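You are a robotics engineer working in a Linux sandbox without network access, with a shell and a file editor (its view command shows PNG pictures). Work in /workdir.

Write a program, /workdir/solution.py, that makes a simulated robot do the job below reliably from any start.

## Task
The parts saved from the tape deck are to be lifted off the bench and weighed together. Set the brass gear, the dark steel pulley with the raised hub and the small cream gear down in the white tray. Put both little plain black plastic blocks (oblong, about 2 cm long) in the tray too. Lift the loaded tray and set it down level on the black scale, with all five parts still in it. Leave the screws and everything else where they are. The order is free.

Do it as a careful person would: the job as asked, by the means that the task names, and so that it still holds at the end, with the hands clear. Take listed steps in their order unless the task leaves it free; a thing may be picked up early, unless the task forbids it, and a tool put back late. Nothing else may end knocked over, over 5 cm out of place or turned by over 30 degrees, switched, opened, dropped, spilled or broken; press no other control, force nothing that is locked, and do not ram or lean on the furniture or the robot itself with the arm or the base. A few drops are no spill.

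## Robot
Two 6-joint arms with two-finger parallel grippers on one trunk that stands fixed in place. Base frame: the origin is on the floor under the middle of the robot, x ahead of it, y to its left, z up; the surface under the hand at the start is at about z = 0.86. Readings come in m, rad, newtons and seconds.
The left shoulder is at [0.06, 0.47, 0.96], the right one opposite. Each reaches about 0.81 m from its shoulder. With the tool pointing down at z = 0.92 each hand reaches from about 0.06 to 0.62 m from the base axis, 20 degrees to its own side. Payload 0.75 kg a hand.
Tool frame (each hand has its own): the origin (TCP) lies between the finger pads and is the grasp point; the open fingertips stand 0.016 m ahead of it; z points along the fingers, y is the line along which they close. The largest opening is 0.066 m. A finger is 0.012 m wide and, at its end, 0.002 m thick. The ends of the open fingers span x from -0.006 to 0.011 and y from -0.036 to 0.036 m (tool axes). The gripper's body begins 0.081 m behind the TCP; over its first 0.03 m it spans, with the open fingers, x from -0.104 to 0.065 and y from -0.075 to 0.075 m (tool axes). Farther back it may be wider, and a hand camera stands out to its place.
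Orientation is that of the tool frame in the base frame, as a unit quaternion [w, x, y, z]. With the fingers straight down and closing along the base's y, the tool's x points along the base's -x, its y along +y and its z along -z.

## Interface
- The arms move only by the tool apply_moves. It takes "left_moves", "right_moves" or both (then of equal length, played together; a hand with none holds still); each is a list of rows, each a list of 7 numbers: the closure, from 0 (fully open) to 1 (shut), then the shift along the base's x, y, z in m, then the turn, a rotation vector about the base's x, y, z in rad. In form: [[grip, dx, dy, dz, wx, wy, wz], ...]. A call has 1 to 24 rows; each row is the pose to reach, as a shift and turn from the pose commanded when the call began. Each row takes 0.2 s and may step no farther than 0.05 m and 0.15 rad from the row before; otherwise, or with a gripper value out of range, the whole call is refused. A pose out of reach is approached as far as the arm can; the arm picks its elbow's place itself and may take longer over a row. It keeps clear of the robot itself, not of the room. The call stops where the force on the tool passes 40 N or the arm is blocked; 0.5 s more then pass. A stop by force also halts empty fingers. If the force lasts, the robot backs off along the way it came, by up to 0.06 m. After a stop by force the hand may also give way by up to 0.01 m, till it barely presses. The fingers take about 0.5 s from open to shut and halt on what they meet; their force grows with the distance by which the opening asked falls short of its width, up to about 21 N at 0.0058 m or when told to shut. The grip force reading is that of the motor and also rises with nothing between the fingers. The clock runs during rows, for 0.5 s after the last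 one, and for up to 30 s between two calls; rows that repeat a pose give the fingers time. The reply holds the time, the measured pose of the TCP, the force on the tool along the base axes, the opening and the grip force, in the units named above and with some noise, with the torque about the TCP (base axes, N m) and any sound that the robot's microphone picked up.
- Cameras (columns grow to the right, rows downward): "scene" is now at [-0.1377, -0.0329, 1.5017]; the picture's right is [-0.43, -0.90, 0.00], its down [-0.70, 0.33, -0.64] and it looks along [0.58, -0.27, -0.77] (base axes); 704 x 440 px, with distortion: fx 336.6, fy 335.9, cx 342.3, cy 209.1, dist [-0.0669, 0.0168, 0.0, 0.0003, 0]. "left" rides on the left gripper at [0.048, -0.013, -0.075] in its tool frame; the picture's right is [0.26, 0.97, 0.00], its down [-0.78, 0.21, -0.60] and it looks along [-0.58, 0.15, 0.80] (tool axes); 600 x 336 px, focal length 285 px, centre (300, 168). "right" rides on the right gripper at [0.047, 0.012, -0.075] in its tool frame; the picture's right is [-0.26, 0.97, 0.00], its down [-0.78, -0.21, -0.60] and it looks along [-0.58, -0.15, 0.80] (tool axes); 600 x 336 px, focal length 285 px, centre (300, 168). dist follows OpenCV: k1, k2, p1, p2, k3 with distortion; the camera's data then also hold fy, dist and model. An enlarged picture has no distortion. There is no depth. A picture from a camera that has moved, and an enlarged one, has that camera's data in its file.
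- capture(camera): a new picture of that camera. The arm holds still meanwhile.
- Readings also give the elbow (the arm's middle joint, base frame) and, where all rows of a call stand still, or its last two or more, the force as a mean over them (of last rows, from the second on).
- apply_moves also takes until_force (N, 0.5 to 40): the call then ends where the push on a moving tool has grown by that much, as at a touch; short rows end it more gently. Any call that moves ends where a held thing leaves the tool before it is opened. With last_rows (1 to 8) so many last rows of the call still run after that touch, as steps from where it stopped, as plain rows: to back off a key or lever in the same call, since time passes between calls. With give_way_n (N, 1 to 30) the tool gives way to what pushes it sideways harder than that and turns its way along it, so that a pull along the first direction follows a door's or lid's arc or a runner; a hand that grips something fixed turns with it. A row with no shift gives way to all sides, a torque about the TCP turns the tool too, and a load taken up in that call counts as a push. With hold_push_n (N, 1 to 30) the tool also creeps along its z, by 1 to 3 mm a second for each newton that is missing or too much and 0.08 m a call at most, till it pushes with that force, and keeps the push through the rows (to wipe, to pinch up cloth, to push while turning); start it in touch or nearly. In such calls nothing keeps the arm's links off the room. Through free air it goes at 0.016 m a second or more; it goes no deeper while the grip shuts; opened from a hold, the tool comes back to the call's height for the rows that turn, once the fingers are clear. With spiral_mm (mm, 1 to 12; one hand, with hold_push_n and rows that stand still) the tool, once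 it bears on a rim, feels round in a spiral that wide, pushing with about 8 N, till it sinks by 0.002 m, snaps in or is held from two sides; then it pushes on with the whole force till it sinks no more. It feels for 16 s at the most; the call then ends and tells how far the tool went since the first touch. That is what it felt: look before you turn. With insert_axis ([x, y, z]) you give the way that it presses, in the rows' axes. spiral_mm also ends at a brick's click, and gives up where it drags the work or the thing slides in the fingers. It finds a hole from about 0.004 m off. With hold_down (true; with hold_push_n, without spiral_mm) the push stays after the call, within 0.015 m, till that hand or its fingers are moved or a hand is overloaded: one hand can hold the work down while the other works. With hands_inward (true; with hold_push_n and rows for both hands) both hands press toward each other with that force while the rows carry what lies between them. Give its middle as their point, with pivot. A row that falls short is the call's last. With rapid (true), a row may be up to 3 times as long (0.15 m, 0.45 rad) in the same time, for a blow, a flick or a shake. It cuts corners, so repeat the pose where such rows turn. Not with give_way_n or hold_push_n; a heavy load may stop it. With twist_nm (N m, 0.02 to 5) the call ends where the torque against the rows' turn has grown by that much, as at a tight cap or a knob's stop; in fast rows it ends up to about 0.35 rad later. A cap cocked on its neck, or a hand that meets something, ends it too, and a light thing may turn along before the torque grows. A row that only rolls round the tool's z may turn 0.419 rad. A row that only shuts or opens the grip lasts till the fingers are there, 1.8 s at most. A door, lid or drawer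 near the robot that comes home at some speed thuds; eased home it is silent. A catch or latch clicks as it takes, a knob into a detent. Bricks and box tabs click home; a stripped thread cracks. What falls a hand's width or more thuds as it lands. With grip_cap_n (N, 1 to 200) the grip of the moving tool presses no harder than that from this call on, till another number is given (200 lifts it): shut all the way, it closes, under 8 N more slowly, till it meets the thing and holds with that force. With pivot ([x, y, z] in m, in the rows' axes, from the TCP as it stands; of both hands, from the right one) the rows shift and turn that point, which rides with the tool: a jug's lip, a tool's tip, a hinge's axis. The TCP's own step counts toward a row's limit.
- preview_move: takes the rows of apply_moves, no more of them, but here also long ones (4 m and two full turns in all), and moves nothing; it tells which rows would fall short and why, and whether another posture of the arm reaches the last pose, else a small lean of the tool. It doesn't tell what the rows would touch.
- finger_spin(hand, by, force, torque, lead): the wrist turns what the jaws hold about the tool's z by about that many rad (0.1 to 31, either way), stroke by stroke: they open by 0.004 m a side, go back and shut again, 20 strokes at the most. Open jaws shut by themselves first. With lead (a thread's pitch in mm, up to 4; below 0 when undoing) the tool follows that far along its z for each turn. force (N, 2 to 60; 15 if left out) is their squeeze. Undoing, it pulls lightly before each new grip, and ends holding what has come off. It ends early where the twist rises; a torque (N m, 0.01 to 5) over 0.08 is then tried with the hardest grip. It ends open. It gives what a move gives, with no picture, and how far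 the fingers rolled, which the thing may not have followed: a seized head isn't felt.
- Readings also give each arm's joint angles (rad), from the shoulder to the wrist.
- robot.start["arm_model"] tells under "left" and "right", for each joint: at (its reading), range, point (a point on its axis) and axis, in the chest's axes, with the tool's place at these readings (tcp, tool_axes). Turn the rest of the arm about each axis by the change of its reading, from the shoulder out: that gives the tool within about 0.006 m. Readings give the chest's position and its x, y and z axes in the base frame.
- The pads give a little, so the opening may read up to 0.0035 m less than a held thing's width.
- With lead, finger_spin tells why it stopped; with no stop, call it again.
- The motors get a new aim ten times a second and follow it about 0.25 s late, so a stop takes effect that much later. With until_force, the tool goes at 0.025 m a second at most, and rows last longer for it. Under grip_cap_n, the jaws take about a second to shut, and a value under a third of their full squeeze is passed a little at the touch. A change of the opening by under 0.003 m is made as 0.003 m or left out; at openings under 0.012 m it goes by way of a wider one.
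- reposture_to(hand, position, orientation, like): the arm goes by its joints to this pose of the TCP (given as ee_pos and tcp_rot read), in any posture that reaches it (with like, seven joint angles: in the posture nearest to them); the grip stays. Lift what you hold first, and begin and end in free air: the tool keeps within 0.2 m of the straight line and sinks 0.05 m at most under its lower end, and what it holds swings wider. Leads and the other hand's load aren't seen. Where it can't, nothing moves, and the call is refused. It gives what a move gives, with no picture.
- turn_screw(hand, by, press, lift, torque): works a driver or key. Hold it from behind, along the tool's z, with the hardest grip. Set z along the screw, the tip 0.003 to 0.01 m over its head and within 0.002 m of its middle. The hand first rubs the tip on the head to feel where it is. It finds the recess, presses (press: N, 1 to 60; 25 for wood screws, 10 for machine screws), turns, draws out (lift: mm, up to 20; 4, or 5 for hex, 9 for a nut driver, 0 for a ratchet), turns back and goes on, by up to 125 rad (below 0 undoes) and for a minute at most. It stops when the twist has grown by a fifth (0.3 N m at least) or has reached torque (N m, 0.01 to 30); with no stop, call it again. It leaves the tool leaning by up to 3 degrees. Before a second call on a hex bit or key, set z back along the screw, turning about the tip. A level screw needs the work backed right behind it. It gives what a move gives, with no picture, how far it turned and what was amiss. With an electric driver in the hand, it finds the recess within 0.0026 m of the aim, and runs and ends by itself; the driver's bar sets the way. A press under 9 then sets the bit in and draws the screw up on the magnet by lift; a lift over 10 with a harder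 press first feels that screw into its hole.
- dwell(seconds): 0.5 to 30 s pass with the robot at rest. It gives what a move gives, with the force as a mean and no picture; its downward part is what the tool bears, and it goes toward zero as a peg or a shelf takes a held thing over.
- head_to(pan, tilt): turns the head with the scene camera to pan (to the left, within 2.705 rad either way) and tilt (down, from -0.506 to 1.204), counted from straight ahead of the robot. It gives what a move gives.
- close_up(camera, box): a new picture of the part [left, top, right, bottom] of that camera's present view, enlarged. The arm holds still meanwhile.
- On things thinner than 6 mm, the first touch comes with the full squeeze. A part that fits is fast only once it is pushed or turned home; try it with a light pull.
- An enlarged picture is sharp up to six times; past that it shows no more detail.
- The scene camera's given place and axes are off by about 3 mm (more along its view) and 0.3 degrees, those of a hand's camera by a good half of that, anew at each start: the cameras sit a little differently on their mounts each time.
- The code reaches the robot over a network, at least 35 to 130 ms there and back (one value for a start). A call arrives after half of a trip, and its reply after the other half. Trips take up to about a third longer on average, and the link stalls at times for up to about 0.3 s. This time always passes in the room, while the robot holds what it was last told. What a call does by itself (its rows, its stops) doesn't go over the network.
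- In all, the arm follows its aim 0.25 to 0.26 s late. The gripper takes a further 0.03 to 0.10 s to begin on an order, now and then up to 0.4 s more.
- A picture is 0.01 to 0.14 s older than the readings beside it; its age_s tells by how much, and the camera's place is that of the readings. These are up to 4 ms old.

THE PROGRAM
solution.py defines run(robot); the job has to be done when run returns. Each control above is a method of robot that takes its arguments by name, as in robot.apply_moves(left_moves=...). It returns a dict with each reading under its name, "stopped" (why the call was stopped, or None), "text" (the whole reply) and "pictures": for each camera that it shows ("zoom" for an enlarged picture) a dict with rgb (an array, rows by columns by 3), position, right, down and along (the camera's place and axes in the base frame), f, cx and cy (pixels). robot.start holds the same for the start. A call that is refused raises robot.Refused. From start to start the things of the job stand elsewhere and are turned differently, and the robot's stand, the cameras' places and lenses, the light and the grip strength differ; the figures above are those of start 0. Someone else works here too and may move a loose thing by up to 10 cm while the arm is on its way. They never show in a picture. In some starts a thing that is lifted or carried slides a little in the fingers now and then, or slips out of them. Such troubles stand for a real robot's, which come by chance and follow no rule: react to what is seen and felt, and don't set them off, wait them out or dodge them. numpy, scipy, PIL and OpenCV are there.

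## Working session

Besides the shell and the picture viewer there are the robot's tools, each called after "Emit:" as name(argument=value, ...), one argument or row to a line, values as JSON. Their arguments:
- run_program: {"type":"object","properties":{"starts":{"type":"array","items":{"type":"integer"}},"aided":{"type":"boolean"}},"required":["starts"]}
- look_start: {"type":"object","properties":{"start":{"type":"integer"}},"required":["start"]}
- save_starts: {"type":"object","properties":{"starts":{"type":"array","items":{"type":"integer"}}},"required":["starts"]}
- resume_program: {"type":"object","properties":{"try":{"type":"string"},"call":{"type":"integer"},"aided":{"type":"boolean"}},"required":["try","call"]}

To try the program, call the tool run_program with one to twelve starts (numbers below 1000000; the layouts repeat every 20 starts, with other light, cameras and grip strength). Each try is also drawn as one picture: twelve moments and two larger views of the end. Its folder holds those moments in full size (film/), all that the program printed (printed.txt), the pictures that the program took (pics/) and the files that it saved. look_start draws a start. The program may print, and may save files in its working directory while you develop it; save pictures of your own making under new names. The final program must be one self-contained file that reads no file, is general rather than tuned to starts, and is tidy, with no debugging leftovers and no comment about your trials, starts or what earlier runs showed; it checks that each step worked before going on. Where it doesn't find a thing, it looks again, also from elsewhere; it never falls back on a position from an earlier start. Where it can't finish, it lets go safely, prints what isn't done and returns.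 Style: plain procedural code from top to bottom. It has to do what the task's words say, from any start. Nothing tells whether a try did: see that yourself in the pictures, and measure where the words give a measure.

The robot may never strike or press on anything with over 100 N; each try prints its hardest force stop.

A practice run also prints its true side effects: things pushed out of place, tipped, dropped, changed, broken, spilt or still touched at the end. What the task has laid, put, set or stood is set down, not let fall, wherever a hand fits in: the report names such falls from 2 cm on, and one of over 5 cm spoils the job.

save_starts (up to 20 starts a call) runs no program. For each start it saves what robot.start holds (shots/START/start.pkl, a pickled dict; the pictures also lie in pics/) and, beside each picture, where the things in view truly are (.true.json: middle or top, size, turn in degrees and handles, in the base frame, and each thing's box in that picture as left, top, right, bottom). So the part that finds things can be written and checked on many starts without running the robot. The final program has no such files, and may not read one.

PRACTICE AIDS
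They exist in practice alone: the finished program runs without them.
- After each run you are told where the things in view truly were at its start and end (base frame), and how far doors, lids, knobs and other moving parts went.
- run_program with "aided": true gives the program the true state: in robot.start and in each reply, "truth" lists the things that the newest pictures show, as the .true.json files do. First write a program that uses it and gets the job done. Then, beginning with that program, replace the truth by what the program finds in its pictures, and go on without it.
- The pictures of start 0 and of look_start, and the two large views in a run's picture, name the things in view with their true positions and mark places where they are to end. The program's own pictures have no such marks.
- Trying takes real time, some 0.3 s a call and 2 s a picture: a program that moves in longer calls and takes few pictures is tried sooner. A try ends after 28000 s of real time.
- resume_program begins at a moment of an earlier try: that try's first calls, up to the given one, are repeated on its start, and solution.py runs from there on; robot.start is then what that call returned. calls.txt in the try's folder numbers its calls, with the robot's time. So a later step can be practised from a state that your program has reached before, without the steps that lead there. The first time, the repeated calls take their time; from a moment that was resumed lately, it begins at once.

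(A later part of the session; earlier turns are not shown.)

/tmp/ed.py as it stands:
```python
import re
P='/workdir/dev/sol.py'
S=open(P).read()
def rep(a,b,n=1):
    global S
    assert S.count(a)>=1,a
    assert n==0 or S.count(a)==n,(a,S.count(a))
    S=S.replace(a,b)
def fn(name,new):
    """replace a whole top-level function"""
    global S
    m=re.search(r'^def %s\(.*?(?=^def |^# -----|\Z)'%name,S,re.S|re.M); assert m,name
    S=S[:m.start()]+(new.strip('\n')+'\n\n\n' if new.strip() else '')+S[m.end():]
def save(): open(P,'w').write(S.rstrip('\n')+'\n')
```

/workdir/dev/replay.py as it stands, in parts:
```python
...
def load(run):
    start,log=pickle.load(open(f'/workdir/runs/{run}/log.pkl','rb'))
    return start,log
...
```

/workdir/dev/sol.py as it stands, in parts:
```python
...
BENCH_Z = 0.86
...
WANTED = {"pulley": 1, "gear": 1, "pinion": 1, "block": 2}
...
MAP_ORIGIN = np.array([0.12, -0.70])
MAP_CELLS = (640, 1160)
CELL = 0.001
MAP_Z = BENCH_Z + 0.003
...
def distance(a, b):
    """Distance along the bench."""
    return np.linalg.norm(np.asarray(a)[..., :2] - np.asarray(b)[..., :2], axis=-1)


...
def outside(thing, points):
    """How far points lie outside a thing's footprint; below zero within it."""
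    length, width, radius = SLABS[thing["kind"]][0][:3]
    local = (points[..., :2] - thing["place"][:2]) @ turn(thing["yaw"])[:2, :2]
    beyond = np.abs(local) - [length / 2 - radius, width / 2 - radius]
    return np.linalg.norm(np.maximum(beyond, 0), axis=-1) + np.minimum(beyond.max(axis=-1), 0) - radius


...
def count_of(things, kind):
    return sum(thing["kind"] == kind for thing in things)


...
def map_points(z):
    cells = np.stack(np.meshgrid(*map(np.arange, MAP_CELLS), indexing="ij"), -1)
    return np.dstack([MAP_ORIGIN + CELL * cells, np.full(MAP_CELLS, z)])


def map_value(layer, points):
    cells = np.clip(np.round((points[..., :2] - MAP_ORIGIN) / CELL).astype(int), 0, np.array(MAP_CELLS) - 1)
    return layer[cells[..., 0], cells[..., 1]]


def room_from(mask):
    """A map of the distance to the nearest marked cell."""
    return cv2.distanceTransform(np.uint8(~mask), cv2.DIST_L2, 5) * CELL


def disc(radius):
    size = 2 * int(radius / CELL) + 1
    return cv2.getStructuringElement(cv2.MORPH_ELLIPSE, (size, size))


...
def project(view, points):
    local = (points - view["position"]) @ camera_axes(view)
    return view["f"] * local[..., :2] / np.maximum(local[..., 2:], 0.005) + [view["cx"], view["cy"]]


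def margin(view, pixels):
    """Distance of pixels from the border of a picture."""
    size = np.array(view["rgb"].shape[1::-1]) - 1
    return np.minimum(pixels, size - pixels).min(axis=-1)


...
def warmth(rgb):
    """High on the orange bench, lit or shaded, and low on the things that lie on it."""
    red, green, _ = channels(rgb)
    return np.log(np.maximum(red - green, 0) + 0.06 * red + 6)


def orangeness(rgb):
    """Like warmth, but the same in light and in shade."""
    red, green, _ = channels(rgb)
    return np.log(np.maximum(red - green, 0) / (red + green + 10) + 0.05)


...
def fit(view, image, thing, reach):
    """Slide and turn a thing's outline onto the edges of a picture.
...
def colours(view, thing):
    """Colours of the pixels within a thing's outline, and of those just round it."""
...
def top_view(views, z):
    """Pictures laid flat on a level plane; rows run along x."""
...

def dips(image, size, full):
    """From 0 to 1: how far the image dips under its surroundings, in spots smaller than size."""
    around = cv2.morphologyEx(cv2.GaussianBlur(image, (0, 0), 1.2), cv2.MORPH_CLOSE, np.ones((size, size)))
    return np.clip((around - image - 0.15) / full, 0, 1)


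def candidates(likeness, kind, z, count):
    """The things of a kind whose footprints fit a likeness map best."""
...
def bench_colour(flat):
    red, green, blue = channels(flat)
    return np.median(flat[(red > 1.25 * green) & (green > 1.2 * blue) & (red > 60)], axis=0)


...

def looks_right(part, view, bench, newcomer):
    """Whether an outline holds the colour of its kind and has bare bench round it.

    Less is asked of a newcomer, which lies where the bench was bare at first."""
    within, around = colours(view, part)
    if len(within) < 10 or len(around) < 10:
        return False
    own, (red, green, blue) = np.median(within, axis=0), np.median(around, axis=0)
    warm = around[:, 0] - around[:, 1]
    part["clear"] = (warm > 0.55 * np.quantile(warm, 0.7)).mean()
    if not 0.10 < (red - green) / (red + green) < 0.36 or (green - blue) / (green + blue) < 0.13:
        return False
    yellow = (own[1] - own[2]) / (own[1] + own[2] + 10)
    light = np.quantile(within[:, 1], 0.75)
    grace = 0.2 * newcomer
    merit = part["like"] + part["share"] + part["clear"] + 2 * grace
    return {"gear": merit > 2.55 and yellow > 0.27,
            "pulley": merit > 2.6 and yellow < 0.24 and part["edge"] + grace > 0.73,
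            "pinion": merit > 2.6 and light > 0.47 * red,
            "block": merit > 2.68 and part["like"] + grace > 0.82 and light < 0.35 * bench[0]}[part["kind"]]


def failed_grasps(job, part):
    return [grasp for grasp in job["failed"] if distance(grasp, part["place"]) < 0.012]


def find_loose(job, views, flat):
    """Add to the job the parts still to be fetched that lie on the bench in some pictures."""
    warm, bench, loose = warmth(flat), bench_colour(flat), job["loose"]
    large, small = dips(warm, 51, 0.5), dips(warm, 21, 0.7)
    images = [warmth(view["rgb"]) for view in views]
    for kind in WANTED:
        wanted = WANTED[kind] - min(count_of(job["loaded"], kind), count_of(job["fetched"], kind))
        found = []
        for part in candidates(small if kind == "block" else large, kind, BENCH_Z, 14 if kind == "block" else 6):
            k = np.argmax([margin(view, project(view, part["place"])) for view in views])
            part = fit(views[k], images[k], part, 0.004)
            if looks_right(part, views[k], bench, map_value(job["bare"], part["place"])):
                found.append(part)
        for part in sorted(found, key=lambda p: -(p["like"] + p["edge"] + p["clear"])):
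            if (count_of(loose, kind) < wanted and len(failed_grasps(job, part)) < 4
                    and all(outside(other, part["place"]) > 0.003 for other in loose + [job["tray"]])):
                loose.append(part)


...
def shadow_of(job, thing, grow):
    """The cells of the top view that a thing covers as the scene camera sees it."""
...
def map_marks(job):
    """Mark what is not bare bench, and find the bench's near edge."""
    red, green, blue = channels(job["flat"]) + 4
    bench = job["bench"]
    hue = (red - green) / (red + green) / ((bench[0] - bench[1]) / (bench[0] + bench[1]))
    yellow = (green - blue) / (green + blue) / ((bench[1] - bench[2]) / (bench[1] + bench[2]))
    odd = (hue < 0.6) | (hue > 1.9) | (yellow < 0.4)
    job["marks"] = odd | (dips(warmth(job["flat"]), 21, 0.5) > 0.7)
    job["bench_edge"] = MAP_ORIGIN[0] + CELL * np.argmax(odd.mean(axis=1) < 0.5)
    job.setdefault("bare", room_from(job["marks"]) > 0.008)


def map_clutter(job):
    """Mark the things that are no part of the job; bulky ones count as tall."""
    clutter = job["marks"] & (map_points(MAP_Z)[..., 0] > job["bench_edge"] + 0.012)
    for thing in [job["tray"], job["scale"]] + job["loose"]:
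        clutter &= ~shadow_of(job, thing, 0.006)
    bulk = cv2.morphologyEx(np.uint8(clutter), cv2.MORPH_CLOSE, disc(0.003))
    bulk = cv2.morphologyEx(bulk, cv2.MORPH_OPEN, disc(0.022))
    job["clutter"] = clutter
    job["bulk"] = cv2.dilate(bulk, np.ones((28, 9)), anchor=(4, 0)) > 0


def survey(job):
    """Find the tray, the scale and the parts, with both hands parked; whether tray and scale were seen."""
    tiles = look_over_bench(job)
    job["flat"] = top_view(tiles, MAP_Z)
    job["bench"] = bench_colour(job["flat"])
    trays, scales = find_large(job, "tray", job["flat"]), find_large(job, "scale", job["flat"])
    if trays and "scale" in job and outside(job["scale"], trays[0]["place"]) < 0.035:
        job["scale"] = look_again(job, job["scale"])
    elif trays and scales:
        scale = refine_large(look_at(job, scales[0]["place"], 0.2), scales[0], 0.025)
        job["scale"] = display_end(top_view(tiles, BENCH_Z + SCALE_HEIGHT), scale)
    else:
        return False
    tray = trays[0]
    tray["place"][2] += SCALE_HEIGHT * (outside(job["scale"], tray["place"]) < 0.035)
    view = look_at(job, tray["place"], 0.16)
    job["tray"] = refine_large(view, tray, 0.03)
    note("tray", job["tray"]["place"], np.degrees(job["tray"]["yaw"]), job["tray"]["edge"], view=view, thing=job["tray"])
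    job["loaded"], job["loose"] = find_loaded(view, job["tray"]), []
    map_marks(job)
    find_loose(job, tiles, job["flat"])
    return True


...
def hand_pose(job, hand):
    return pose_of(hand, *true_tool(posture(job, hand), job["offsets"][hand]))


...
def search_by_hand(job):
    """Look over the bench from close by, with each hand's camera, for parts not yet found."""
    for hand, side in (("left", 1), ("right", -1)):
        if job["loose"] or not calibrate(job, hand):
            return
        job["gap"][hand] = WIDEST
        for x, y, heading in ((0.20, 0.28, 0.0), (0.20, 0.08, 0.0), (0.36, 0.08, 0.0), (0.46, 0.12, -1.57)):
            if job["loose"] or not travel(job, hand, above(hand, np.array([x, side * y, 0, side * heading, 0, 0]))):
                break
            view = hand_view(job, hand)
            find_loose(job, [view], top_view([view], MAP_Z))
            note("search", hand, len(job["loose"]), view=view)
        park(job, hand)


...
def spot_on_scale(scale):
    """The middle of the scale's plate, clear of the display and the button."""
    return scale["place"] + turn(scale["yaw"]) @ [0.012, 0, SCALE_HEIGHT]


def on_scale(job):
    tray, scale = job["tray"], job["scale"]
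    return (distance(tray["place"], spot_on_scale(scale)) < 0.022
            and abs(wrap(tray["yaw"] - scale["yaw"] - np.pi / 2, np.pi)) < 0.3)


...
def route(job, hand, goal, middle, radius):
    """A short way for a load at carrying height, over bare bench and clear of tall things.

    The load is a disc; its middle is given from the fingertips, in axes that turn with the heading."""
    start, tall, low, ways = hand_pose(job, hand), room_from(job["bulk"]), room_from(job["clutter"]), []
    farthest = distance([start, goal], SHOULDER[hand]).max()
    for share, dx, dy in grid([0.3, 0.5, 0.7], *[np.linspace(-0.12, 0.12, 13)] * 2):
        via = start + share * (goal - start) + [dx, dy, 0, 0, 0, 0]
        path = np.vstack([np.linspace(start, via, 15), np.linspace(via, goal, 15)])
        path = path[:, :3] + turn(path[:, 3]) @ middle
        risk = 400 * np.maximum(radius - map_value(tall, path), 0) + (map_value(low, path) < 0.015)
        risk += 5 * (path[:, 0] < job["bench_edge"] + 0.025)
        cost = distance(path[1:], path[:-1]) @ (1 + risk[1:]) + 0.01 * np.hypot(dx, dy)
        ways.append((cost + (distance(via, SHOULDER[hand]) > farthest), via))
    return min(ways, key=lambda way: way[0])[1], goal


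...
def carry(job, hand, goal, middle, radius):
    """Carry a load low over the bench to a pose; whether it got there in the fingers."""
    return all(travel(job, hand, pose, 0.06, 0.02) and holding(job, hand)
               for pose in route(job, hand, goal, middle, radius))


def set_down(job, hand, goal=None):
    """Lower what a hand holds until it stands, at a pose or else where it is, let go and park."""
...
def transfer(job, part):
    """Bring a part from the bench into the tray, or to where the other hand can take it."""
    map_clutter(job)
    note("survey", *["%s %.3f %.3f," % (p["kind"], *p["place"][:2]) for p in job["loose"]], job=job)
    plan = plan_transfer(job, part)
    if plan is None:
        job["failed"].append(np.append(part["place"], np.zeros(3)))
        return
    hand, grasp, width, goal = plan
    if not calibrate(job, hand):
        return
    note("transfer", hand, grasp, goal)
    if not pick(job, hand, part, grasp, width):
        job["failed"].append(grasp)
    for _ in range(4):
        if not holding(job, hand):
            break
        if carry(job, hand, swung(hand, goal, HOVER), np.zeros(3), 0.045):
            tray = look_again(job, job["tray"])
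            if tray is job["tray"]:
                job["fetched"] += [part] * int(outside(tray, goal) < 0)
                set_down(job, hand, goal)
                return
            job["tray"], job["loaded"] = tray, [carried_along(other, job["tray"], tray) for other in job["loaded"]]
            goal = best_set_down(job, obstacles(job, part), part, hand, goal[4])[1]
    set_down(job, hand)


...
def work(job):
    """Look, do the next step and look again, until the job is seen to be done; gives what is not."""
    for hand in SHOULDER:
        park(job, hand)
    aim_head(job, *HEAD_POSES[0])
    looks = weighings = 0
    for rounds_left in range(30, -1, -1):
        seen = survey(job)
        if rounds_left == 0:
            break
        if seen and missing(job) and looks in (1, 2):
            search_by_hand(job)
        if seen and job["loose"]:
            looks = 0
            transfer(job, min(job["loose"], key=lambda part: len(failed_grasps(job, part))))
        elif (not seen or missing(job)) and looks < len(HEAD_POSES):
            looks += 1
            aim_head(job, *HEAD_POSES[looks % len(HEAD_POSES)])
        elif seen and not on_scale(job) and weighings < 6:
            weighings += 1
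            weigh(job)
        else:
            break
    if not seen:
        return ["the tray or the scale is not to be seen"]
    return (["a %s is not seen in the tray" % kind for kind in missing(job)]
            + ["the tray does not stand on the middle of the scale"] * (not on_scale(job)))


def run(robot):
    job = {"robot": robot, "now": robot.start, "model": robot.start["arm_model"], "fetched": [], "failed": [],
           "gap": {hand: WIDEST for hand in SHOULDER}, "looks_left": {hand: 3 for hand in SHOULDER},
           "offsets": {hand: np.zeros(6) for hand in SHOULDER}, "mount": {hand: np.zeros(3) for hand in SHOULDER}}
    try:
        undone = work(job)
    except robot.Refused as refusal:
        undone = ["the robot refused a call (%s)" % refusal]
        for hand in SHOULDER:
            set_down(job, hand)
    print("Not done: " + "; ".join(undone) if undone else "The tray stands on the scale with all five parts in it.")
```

View /tmp/t.png

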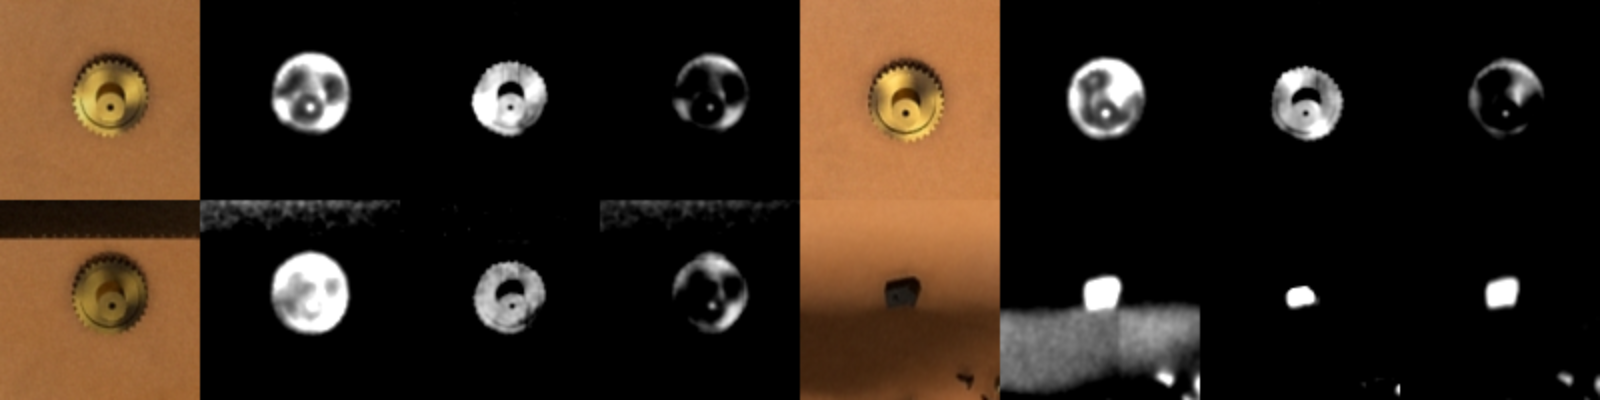

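```bash
cd /workdir; cp dev/sol.py dev/sol_v2.py; cat > dev/evm.py <<'EOF'
"""features of all candidates in all recorded surveys"""
import sys,glob,pickle,numpy as np,cv2
cv2.setNumThreads(1)
from multiprocessing import Pool
g={'note':lambda *a,**k:None}; exec(open('/workdir/dev/sol.py').read(),g); globals().update(g)
K={'brass gear':'gear','drive pulley':'pulley','nylon pinion':'pinion','catch block':'block'}
def dec(v): return dict(v,rgb=cv2.imdecode(v['rgb'],1))
def feats(part,view,bench):
    within,around=colours(view,part)
    if len(within)<10 or len(around)<10: return None
    own,(red,green,blue)=np.median(within,axis=0),np.median(around,axis=0)
    warm=around[:,0]-around[:,1]; hue=warm/(around[:,0]+around[:,1]+10)
    return dict(like=part['like'],share=part['share'],edge=part['edge'],clear=(warm>0.55*np.quantile(warm,0.7)).mean(),
      clear2=((hue>0.75*np.quantile(hue,0.7))&(warm>0.3*np.quantile(warm,0.7))).mean(),
      ring=0.10<(red-green)/(red+green)<0.36 and (green-blue)/(green+blue)>0.13,yellow=(own[1]-own[2])/(own[1]+own[2]+10),
      light=np.quantile(within[:,1],0.75)/red,dark=np.quantile(within[:,1],0.75)/bench[0],ownhue=(own[0]-own[1])/(own[0]+own[1]+10))
def one(f):
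    S=pickle.load(open(f,'rb')); out=[]; fixed=None; nh=0
    for i,s in enumerate(S):
        hand=len(s['views'])==1; nh+=hand
        if hand and nh>12: continue
        views=[dec(v) for v in s['views']]; flat=top_view(views,MAP_Z); bench=bench_colour(flat)
        job=dict(wide=dict(position=views[0]['position']),flat=flat,bench=bench)
        true=[dict(kind=K[t['name']],place=np.array([*t['centre'][:2],BENCH_Z]),yaw=np.radians(t['yaw']),z=t['centre'][2]) for t in s['truth']]
        if fixed is None:
            map_marks(job); fixed=job['marks'].copy(); first=np.array(s['wide']['along'])
            for t in [s['tray'],s['scale']]+s['found']: fixed&=~shadow_of(job,t,0.003)
            miss=[t for t in true if min(distance(t['place'],p['place']) for p in s['found'])>0.02]
            for t in miss: fixed&=~shadow_of(job,t,0.008)
            room=room_from(fixed)
        mode='hand' if hand else 'first' if i==0 else 'same' if np.abs(first-s['wide']['along']).max()<0.02 else 'other'
        for t in (s['tray'],s['scale']): flat[shadow_of(job,t,0.002)]=bench
        warm=warmth(flat); large=np.maximum(dips(warm,51,.5),dips(orangeness(flat),51,.4)); small=dips(warm,21,.7)
        if mode!='first': large*=~fixed; small*=~fixed
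        images=[(warmth(v['rgb']),warmth(v['rgb'])+orangeness(v['rgb'])) for v in views]
        for kind in WANTED:
            for rank,part in enumerate(candidates(small if kind=='block' else large,kind,BENCH_Z,14 if mode=='first' else 6)):
                k=np.argmax([margin(v,project(v,part['place'])) for v in views]); part=fit(views[k],images[k][kind!='block'],part,0.004)
                F=feats(part,views[k],bench)
                if F is None or outside(s['tray'],part['place'])<0: continue
                t=min(true,key=lambda t:distance(t['place'],part['place'])) if true else None
                d=distance(t['place'],part['place']) if t else 1
                label='pos' if t and t['kind']==kind and d<0.018 else 'part:'+t['kind'] if t and outside(t,part['place'])<0.016 else 'neg'
                out.append(dict(F,run=s['run'],n=s['n'],mode=mode,kind=kind,rank=rank,label=label,room=float(map_value(room,part['place'])),at=np.round(part['place'][:2],3)))
    return out
with Pool(2) as P: R=sum(P.map(one,sorted(glob.glob('/workdir/dev/surv/*.pkl')),1),[])
pickle.dump(R,open('/tmp/feats.pkl','wb')); print(len(R))
EOF
time python3 dev/evm.py
```

```text
6822
real	2m25.920s
user	4m24.424s
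sys	0m5.698s
```

```bash
cd /workdir; cat > /tmp/a.py <<'EOF'
import pickle,numpy as np
R=pickle.load(open('/tmp/feats.pkl','rb'))
def col(f): return f['ring'] and {'gear':f['yellow']>0.27,'pulley':f['yellow']<0.24,'pinion':f['light']>0.47,'block':f['dark']<0.35}[f['kind']]
def m(f): return f['like']+f['share']+f['clear2']
def show(f): return '%.2f(l%.2f s%.2f c%.2f e%.2f r%.0f %s:%d %s)'%(m(f),f['like'],f['share'],f['clear2'],f['edge'],f['room']*1000,f['run'][2]+f['run'][-4:],f['n'],f['label'][5:] or f['at'])
for modes in (['first'],['same','other'],['hand']):
  for k in ('pulley','gear','pinion','block'):
    A=[f for f in R if f['mode'] in modes and f['kind']==k and (modes==['first'] or f['room']>0.003)]
    def uniq(L):
        seen=set(); return [f for f in L if (f['run'],*np.round(f['at']*50)) not in seen and not seen.add((f['run'],*np.round(f['at']*50)))]
    P=uniq(sorted([f for f in A if f['label']=='pos' and col(f)],key=m)); B=uniq([f for f in A if f['label']=='pos' and not col(f)])
    N=uniq(sorted([f for f in A if f['label']=='neg' and col(f)],key=m,reverse=True))
    print(modes[0],k,len(P),'maxrank',max([f['rank'] for f in P],default=0),'colour fails',len(B)); print('  P',*map(show,P[:3])); print('  N',*map(show,N[:3]))
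EOF
python3 /tmp/a.py
```

```text
first pulley 23 maxrank 1 colour fails 0
  P 2.82(l0.82 s1.00 c1.00 e0.87 r68 6t319:12 [0.505 0.153]) 2.82(l0.82 s1.00 c1.00 e0.87 r68 7t319:12 [0.505 0.153]) 2.84(l0.84 s1.00 c1.00 e0.83 r72 6t318:12 [0.45  0.288])
  N 2.70(l0.75 s1.00 c0.95 e0.80 r0 6t319:12 [ 0.645 -0.18 ]) 2.70(l0.75 s1.00 c0.95 e0.80 r0 7t319:12 [ 0.645 -0.18 ]) 2.70(l0.80 s0.92 c0.97 e0.76 r0 7t316:12 [ 0.64 -0.12])
first gear 23 maxrank 1 colour fails 0
  P 2.83(l0.92 s0.91 c1.00 e0.71 r82 7t313:12 [0.411 0.259]) 2.85(l0.91 s0.94 c1.00 e0.75 r79 8t411:12 [0.247 0.108]) 2.85(l0.85 s1.00 c1.00 e0.72 r49 8t402:12 [0.225 0.071])
  N 2.01(l0.60 s0.44 c0.97 e0.31 r0 7t313:12 [ 0.614 -0.704]) 1.99(l0.63 s0.50 c0.86 e0.37 r0 6t300:12 [ 0.53  -0.189]) 1.94(l0.61 s0.48 c0.85 e0.40 r0 6t318:12 [ 0.569 -0.082])
first pinion 23 maxrank 0 colour fails 0
  P 2.86(l0.86 s1.00 c1.00 e0.93 r94 8t416:12 [0.538 0.234]) 2.89(l0.89 s1.00 c1.00 e0.90 r93 7t316:12 [0.538 0.24 ]) 2.90(l0.90 s1.00 c1.00 e0.91 r70 8t410:12 [0.403 0.134])
  N 2.35(l0.55 s0.94 c0.87 e0.80 r0 6t308:12 [ 0.55  -0.706]) 2.17(l0.72 s0.45 c1.00 e0.26 r26 6t306:12 [ 0.282 -0.703]) 2.15(l0.55 s0.84 c0.76 e0.73 r0 8t411:12 [ 0.54  -0.026])
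first block 46 maxrank 2 colour fails 0
  P 2.82(l0.86 s0.95 c1.00 e0.66 r19 6t300:12 [ 0.483 -0.097]) 2.85(l0.88 s0.97 c1.00 e0.60 r47 7t309:12 [ 0.474 -0.195]) 2.86(l0.86 s1.00 c1.00 e0.77 r44 6t318:12 [ 0.54  -0.147])
  N 2.75(l0.77 s0.98 c1.00 e0.66 r0 6t304:12 [ 0.525 -0.62 ]) 2.74(l0.76 s0.98 c1.00 e0.70 r0 7t303:12 [ 0.521 -0.574]) 2.73(l0.77 s0.97 c1.00 e0.64 r0 7t301:12 [ 0.53  -0.607])
same pulley 6 maxrank 1 colour fails 0
  P 2.59(l0.78 s0.94 c0.87 e0.80 r103 8t412:53 [0.36  0.106]) 2.77(l0.84 s1.00 c0.92 e0.89 r119 6t308:72 [0.341 0.137]) 2.84(l0.84 s1.00 c1.00 e0.82 r63 6t318:35 [0.397 0.29 ])
  N 2.80(l0.81 s1.00 c0.99 e0.82 r16 8t416:357 [ 0.68  -0.115]) 1.93(l0.57 s0.38 c0.98 e0.23 r81 8t416:373 [ 0.331 -0.663]) 1.92(l0.75 s0.58 c0.59 e0.33 r12 7t307:63 [ 0.583 -0.549])
same gear 28 maxrank 5 colour fails 1
  P 1.74(l0.63 s0.53 c0.58 e0.31 r82 8t412:182 [ 0.26  -0.028]) 2.07(l0.61 s0.75 c0.71 e0.55 r122 8t416:458 [0.394 0.042]) 2.24(l0.64 s0.83 c0.77 e0.55 r72 8t410:105 [0.291 0.013])
  N 2.03(l0.55 s0.48 c1.00 e0.27 r31 8t416:389 [0.68  0.353]) 1.97(l0.54 s0.44 c1.00 e0.23 r31 6t305:157 [0.628 0.299]) 1.97(l0.54 s0.44 c1.00 e0.23 r30 7t307:161 [0.626 0.302])
same pinion 26 maxrank 0 colour fails 0
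  P 2.49(l0.77 s0.91 c0.82 e0.76 r70 8t412:53 [0.395 0.118]) 2.73(l0.86 s1.00 c0.87 e0.89 r112 6t308:72 [0.38  0.146]) 2.86(l0.86 s1.00 c1.00 e0.93 r94 8t416:54 [0.538 0.234])
  N 2.23(l0.68 s0.56 c0.99 e0.32 r28 8t402:334 [ 0.28  -0.702]) 2.21(l0.75 s0.47 c0.99 e0.27 r23 8t410:323 [ 0.276 -0.704]) 2.18(l0.72 s0.45 c1.00 e0.26 r26 6t306:122 [ 0.282 -0.703])
same block 54 maxrank 1 colour fails 0
  P 2.16(l0.78 s0.64 c0.74 e0.53 r62 8t410:241 [ 0.286 -0.01 ]) 2.58(l0.93 s0.94 c0.71 e0.70 r57 8t416:214 [ 0.494 -0.074]) 2.81(l0.86 s0.95 c1.00 e0.66 r19 6t300:208 [ 0.483 -0.097])
  N 2.45(l0.80 s0.86 c0.79 e0.61 r18 8t412:312 [ 0.513 -0.703]) 2.25(l0.73 s0.75 c0.78 e0.54 r17 8t416:458 [ 0.498 -0.698]) 2.19(l0.60 s0.81 c0.78 e0.56 r14 8t416:430 [ 0.516 -0.692])
hand pulley 2 maxrank 4 colour fails 0
  P 1.52(l0.50 s0.02 c1.00 e0.02 r107 8t416:401 [ 0.397 -0.003]) 2.04(l0.76 s0.61 c0.67 e0.52 r116 8t416:287 [0.394 0.016])
  N 2.13(l0.66 s0.48 c0.98 e0.32 r19 8t412:292 [ 0.592 -0.545]) 1.88(l0.66 s0.41 c0.82 e0.27 r69 8t402:317 [ 0.712 -0.006]) 1.85(l0.54 s0.39 c0.92 e0.30 r54 8t412:289 [0.684 0.027])
hand gear 2 maxrank 4 colour fails 3
  P 1.85(l0.52 s0.66 c0.68 e0.41 r70 8t402:310 [ 0.249 -0.012]) 2.10(l0.61 s0.77 c0.72 e0.51 r124 8t416:283 [0.392 0.041])
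  N 1.95(l0.82 s0.12 c1.00 e0.11 r140 8t416:287 [0.369 0.123]) 1.90(l0.74 s0.16 c1.00 e0.12 r133 7t307:244 [0.346 0.16 ]) 1.87(l0.77 s0.11 c0.99 e0.14 r80 8t412:289 [0.39  0.128])
hand pinion 1 maxrank 0 colour fails 0
  P 2.94(l0.94 s1.00 c1.00 e0.91 r70 6t319:437 [0.293 0.104])
  N 2.04(l0.55 s0.80 c0.69 e0.58 r4 6t319:446 [ 0.598 -0.038]) 2.04(l0.76 s0.77 c0.52 e0.67 r10 8t412:292 [ 0.502 -0.7  ]) 1.98(l0.63 s0.62 c0.72 e0.35 r143 8t402:342 [ 0.322 -0.021])
hand block 2 maxrank 0 colour fails 0
  P 2.79(l0.82 s0.97 c1.00 e0.71 r49 7t307:246 [ 0.454 -0.131]) 2.89(l0.90 s0.98 c1.00 e0.66 r57 8t416:222 [ 0.494 -0.072])
  N 2.31(l0.74 s0.75 c0.82 e0.48 r4 8t416:292 [ 0.513 -0.565]) 2.23(l0.84 s0.39 c1.00 e0.26 r12 8t412:287 [0.757 0.195]) 2.20(l0.66 s0.72 c0.83 e0.53 r5 8t402:319 [ 0.539 -0.312])
```

```bash
cd /workdir; cat > /tmp/a.py <<'EOF'
import pickle,numpy as np
R=[f for f in pickle.load(open('/tmp/feats.pkl','rb')) if f['at'][1]>-0.55]
def col(f): return f['ring'] and {'gear':f['yellow']>0.27 and f['ownhue']<0.17,'pulley':f['yellow']<0.24 and f['ownhue']<0.17,'pinion':f['light']>0.47 and f['ownhue']<0.17,'block':f['dark']<0.35}[f['kind']]
def m(f): return f['like']+f['share']+f['clear2']
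def show(f): return '%.2f(l%.2f s%.2f e%.2f h%.2f r%.0f %s:%d %s)'%(m(f),f['like'],f['share'],f['edge'],f['ownhue'],f['room']*1000,f['run'][2]+f['run'][-3:],f['n'],f['at'])
for k in ('pulley','gear','pinion','block'):
    P=[f for f in R if f['kind']==k and f['label']=='pos' and f['mode']!='hand']
    print(k,*['%s %.2f..%.2f'%(q,min(f[q] for f in P),max(f[q] for f in P)) for q in ('ownhue','yellow','light','dark')])
for modes in (['first'],['same','other'],['hand']):
  for k in ('pulley','gear','pinion','block'):
    A=[f for f in R if f['mode'] in modes and f['kind']==k and (modes==['first'] or f['room']>0.005)]
    def uniq(L):
        seen=set(); return [f for f in L if (*np.round(f['at']*50),) not in seen and not seen.add((*np.round(f['at']*50),))]
    P=sorted([f for f in A if f['label']=='pos' and col(f)],key=m)
    N=uniq(sorted([f for f in A if f['label']=='neg' and col(f)],key=m,reverse=True))
    print(modes[0],k,'P %.2f'%m(P[0]),'N',*map(show,N[:3]))
EOF
python3 /tmp/a.py
```

```text
pulley ownhue 0.02..0.08 yellow 0.05..0.12 light 0.31..0.70 dark 0.27..0.63
gear ownhue 0.09..0.24 yellow 0.25..0.51 light 0.17..1.19 dark 0.14..1.02
pinion ownhue 0.03..0.10 yellow 0.07..0.16 light 0.57..0.78 dark 0.57..0.83
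block ownhue 0.05..0.24 yellow 0.08..0.37 light 0.12..0.48 dark 0.12..0.27
first pulley P 2.82 N 2.70(l0.75 s1.00 e0.80 h0.03 r0 6319:12 [ 0.645 -0.18 ]) 2.70(l0.80 s0.92 e0.76 h0.03 r0 7316:12 [ 0.64 -0.12]) 2.69(l0.80 s0.92 e0.74 h0.05 r0 6304:12 [ 0.588 -0.178])
first gear P 2.85 N
first pinion P 2.86 N 2.15(l0.55 s0.84 e0.73 h-0.02 r0 8411:12 [ 0.54  -0.026]) 2.14(l0.55 s0.84 e0.73 h-0.02 r0 7308:12 [ 0.548 -0.072]) 2.13(l0.54 s0.84 e0.75 h-0.00 r0 6300:12 [ 0.558 -0.08 ])
first block P 2.82 N 2.69(l0.73 s0.97 e0.69 h0.27 r0 8411:12 [ 0.522 -0.549]) 2.68(l0.72 s0.97 e0.69 h0.29 r0 6317:12 [ 0.528 -0.512]) 2.67(l0.71 s0.97 e0.70 h0.27 r0 7303:12 [ 0.521 -0.508])
same pulley P 2.59 N 2.80(l0.81 s1.00 e0.82 h0.02 r16 8416:357 [ 0.68  -0.115]) 1.92(l0.75 s0.58 e0.33 h0.14 r12 7307:63 [ 0.583 -0.549]) 1.87(l0.77 s0.52 e0.32 h0.13 r13 8416:458 [ 0.64 -0.5 ])
same gear P 2.07 N 1.96(l0.54 s0.42 e0.25 h0.17 r31 6306:322 [0.638 0.306]) 1.47(l0.46 s0.33 e0.15 h0.05 r7 6308:224 [0.477 0.325])
same pinion P 2.49 N 2.10(l0.53 s0.88 e0.78 h0.01 r19 8416:503 [ 0.679 -0.108]) 2.04(l0.50 s0.88 e0.79 h0.01 r20 8416:458 [ 0.684 -0.118]) 2.01(l0.55 s0.45 e0.22 h0.17 r21 6306:122 [0.629 0.311])
same block P 2.16 N 2.00(l0.34 s0.70 e0.34 h0.20 r17 8402:407 [0.595 0.313]) 1.98(l0.53 s0.47 e0.25 h0.26 r54 6305:306 [ 0.236 -0.37 ]) 1.97(l0.63 s0.44 e0.24 h0.25 r77 6319:531 [ 0.299 -0.367])
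hand pulley P 2.04 N 1.88(l0.66 s0.41 e0.27 h0.11 r69 8402:317 [ 0.712 -0.006]) 1.85(l0.54 s0.39 e0.30 h0.16 r54 8412:289 [0.684 0.027]) 1.84(l0.51 s0.45 e0.29 h0.16 r10 8402:312 [0.476 0.295])
hand gear P 1.85 N 1.72(l0.71 s0.02 e0.02 h0.11 r92 8402:321 [ 0.386 -0.369]) 1.67(l0.53 s0.42 e0.29 h0.11 r67 8402:323 [ 0.43  -0.052]) 1.62(l0.62 s0.00 e0.00 h0.16 r88 8402:314 [0.763 0.056])
hand pinion P 2.94 N 1.98(l0.63 s0.62 e0.35 h0.14 r143 8402:342 [ 0.322 -0.021]) 1.90(l0.56 s0.58 e0.48 h0.15 r6 8412:283 [0.444 0.42 ]) 1.89(l0.66 s0.31 e0.24 h0.16 r11 6319:446 [ 0.517 -0.346])
hand block P 2.79 N 2.23(l0.84 s0.39 e0.26 h0.27 r12 8412:287 [0.757 0.195]) 2.20(l0.66 s0.72 e0.53 h0.21 r5 8402:319 [ 0.539 -0.312]) 2.20(l0.65 s0.83 e0.60 h0.09 r126 8412:283 [0.326 0.178])
```

```bash
cd /workdir; cat > /tmp/e.py <<'EOF'
exec(open('/tmp/ed.py').read())
fn('looks_right','''
def merit(part, view, bench):
    """Up to 4 for a sharp outline that holds the colour of its kind and has bare bench round it."""
    within, around = colours(view, part)
    if len(within) < 10 or len(around) < 10 or part["edge"] < 0.42:
        return 0.0
    own, (red, green, blue) = np.median(within, axis=0), np.median(around, axis=0)
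    yellow, light = (own[1] - own[2]) / (own[1] + own[2] + 10), np.quantile(within[:, 1], 0.75)
    on_bench = 0.10 < (red - green) / (red + green) < 0.36 and (green - blue) / (green + blue) > 0.13
    coloured = {"gear": yellow > 0.24, "pulley": yellow < 0.2, "pinion": yellow < 0.24 and light > 0.45 * red,
                "block": light < 0.35 * bench[0]}[part["kind"]]
    warm = around[:, 0] - around[:, 1]
    hue = warm / (around[:, 0] + around[:, 1] + 10)
    bare = (hue > 0.75 * np.quantile(hue, 0.7)) & (warm > 0.3 * np.quantile(warm, 0.7))
    return (2 * part["like"] + part["share"] + bare.mean()) * (on_bench and coloured)
''')
fn('find_loose','''
def find_loose(job, views, least):
    """Add to the job the parts still to be fetched that lie on the bench in some pictures.

    A newcomer, which lies where no clutter was at first, needs only the least merit.
    Once all parts of a kind are known, nothing of the first clutter is taken for one."""
    flat, loose, eye = top_view(views, MAP_Z), job["loose"], views[0]["position"]
    bench, room = bench_colour(flat), room_from(job["fixed"])
    flat[covered_by([job["tray"], job["scale"]], eye, 0.002)] = bench
    large = np.maximum(dips(warmth(flat), 51, 0.5), dips(orangeness(flat), 51, 0.4))
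    for kind in WANTED:
        known, found = job["known"][kind] >= WANTED[kind], []
        likeness = (dips(warmth(flat), 21, 0.7) if kind == "block" else large) * ~(job["fixed"] & known)
        images = [warmth(view["rgb"]) + orangeness(view["rgb"]) * (kind != "block") for view in views]
        for part in candidates(likeness * (map_points(MAP_Z)[..., 1] > -0.6), kind, BENCH_Z, 10):
            k = np.argmax([margin(view, project(view, part["place"])) for view in views])
            part = fit(views[k], images[k], part, 0.004)
            part["merit"] = merit(part, views[k], bench)
            if part["merit"] > (least if map_value(room, part["place"]) > 0.005 else np.inf if known else 3.56):
                found.append(part)
        wanted = WANTED[kind] - min(count_of(job["loaded"], kind), count_of(job["fetched"], kind))
        for part in sorted(found, key=lambda part: -part["merit"]):
            if (count_of(loose, kind) < wanted and len(failed_grasps(job, part)) < 4
                    and all(outside(other, part["place"]) > 0.003 for other in loose + [job["tray"]])):
                loose.append(part)
        job["known"][kind] = max(job["known"][kind], count_of(loose, kind) + WANTED[kind] - wanted)
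    job["fixed"] &= ~covered_by([job["tray"], job["scale"]] + loose, job["wide"]["position"], 0.003)
''')
fn('shadow_of','')
rep('''def dips(image''','''def covered_by(things, eye, grow):
    """The cells of the top view that some things stand on or hide from an eye."""
    mask = np.zeros(MAP_CELLS, np.uint8)
    for points in map(solid, things):
        flat = eye + (points - eye) * (MAP_Z - eye[2]) / (points[:, 2:] - eye[2])
        cells = np.round((np.vstack([flat, points])[:, :2] - MAP_ORIGIN) / CELL).astype(np.int32)
        cv2.fillConvexPoly(mask, cv2.convexHull(cells[:, ::-1].copy()), 1)
    return cv2.dilate(mask, disc(grow)) > 0


def dips(image''')
rep('''    job.setdefault("bare", room_from(job["marks"]) > 0.008)''','''    job.setdefault("fixed", job["marks"].copy())''')
rep('''    for thing in [job["tray"], job["scale"]] + job["loose"]:
        clutter &= ~shadow_of(job, thing, 0.006)
''','''    clutter &= ~covered_by([job["tray"], job["scale"]] + job["loose"], job["wide"]["position"], 0.006)
''')
rep('''    find_loose(job, tiles, job["flat"])''','''    find_loose(job, tiles, 2.6)''')
rep('''            find_loose(job, [view], top_view([view], MAP_Z))''','''            find_loose(job, [view], 3.1)''')
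rep('''    start, tall, low, ways = hand_pose(job, hand), room_from(job["bulk"]), room_from(job["clutter"]), []
''','''    start, tall, ways = hand_pose(job, hand), room_from(job["bulk"]), []
    low = room_from(job["clutter"] | covered_by(job["loose"], job["wide"]["position"], 0.008))
''')
rep('''                job["fetched"] += [part] * int(outside(tray, goal) < 0)
''','''                job["fetched"] += [part] * int(outside(tray, goal) < 0)
                job["weighed"] = False
''')
rep('''                set_down(job, hand, goal)
                return
            carry(job, hand, back''','''                set_down(job, hand, goal)
                job["weighed"], job["failed"] = True, []
                return
            carry(job, hand, back''')
rep('''    return (distance(tray["place"], spot_on_scale(scale)) < 0.022
''','''    return (job["weighed"] and distance(tray["place"], spot_on_scale(scale)) < 0.022
''')
rep('''def on_scale(job):
''','''def on_scale(job):
    """Whether the tray has been set down with its present load and stands square on the scale's plate."""
''')
rep('''"the tray does not stand on the middle of the scale"''','''"the tray is not set down on the middle of the scale"''')
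rep('''    job = {"robot": robot, "now": robot.start, "model": robot.start["arm_model"], "fetched": [], "failed": [],
''','''    job = {"robot": robot, "now": robot.start, "model": robot.start["arm_model"],
           "known": dict.fromkeys(WANTED, 0), "fetched": [], "failed": [], "weighed": False,
''')
save()
EOF
python3 /tmp/e.py; cat > dev/evf.py <<'EOF'
"""find_loose over all recorded surveys, against the truth"""
import sys,glob,pickle,numpy as np,cv2
cv2.setNumThreads(1)
from multiprocessing import Pool
g={'note':lambda *a,**k:None}; exec(open('/workdir/dev/sol.py').read(),g); globals().update(g)
K={'brass gear':'gear','drive pulley':'pulley','nylon pinion':'pinion','catch block':'block'}
def dec(v): return dict(v,rgb=cv2.imdecode(v['rgb'],1))
def one(f):
    S=pickle.load(open(f,'rb')); out=[]; job={'known':dict.fromkeys(WANTED,0)}; nh=0
    for s in S:
        hand=len(s['views'])==1; nh+=hand
        if hand and nh>10: continue
        views=[dec(v) for v in s['views']]
        job.update({k:s[k] for k in ('wide','tray','scale','loaded','fetched')},loose=[],failed=[])
        if not hand: job['flat']=top_view(views,MAP_Z); job['bench']=bench_colour(job['flat']); map_marks(job)
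        find_loose(job,views,3.1 if hand else 2.6)
        true=[(K[t['name']],np.array(t['centre'])) for t in s['truth'] if outside(s['tray'],np.array(t['centre']))>0]
        ok=lambda p,t: p['kind']==t[0] and distance(p['place'],t[1])<0.02
        false=[(p['kind'],np.round(p['place'][:2],3).tolist(),round(p['merit'],2)) for p in job['loose'] if not any(ok(p,t) for t in true)]
        miss=[t[0] for t in true if not any(ok(p,t) for p in job['loose'])]
        if false or (miss and not hand): out.append('%s:%d%s false %s miss %s'%(s['run'],s['n'],'h'*hand,false,miss))
    return out
with Pool(2) as P: R=sum(P.map(one,sorted(sum([glob.glob('/workdir/dev/surv/%s.pkl'%a) for a in sys.argv[1:] or ['*']],[])),1),[])
print('\n'.join(R))
EOF
time python3 dev/evf.py
```

```text
018_start410:185 false [] miss ['block']
018_start410:231 false [] miss ['block']
018_start410:241 false [] miss ['block']
018_start412:134 false [] miss ['gear']
018_start412:182 false [] miss ['gear']
018_start412:235 false [] miss ['gear']
018_start412:271 false [] miss ['gear']
018_start412:281 false [] miss ['gear']
018_start412:312 false [] miss ['gear']
018_start412:333 false [] miss ['gear']
018_start412:343 false [] miss ['gear']
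018_start412:374 false [('block', [0.254, -0.019], np.float64(2.62))] miss ['gear']
018_start412:402 false [] miss ['gear']
018_start416:54 false [] miss ['pulley']
018_start416:71 false [] miss ['pulley']
018_start416:122 false [] miss ['pulley']
018_start416:165 false [] miss ['pulley']
018_start416:204 false [] miss ['pulley']
018_start416:214 false [] miss ['pulley']
018_start416:269 false [] miss ['pulley']
018_start416:279 false [] miss ['pulley']
018_start416:357 false [('pulley', [0.68, -0.115], np.float64(3.61))] miss ['pulley']
018_start416:365 false [('pulley', [0.68, -0.115], np.float64(3.57))] miss ['pulley']
018_start416:373 false [('pulley', [0.68, -0.115], np.float64(3.58))] miss ['pulley']
018_start416:381 false [('pulley', [0.68, -0.115], np.float64(3.62))] miss ['pulley']
018_start416:389 false [('pulley', [0.68, -0.115], np.float64(3.58))] miss ['pulley']
018_start416:399 false [('pulley', [0.68, -0.114], np.float64(3.59))] miss ['pulley']
018_start416:430 false [('pulley', [0.681, -0.113], np.float64(3.56))] miss ['pulley']
018_start416:458 false [('pulley', [0.681, -0.114], np.float64(3.52))] miss ['pulley']
018_start416:503 false [('pulley', [0.68, -0.114], np.float64(3.55))] miss ['pulley']
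real	3m48.643s
user	6m40.866s
sys	0m15.168s
```

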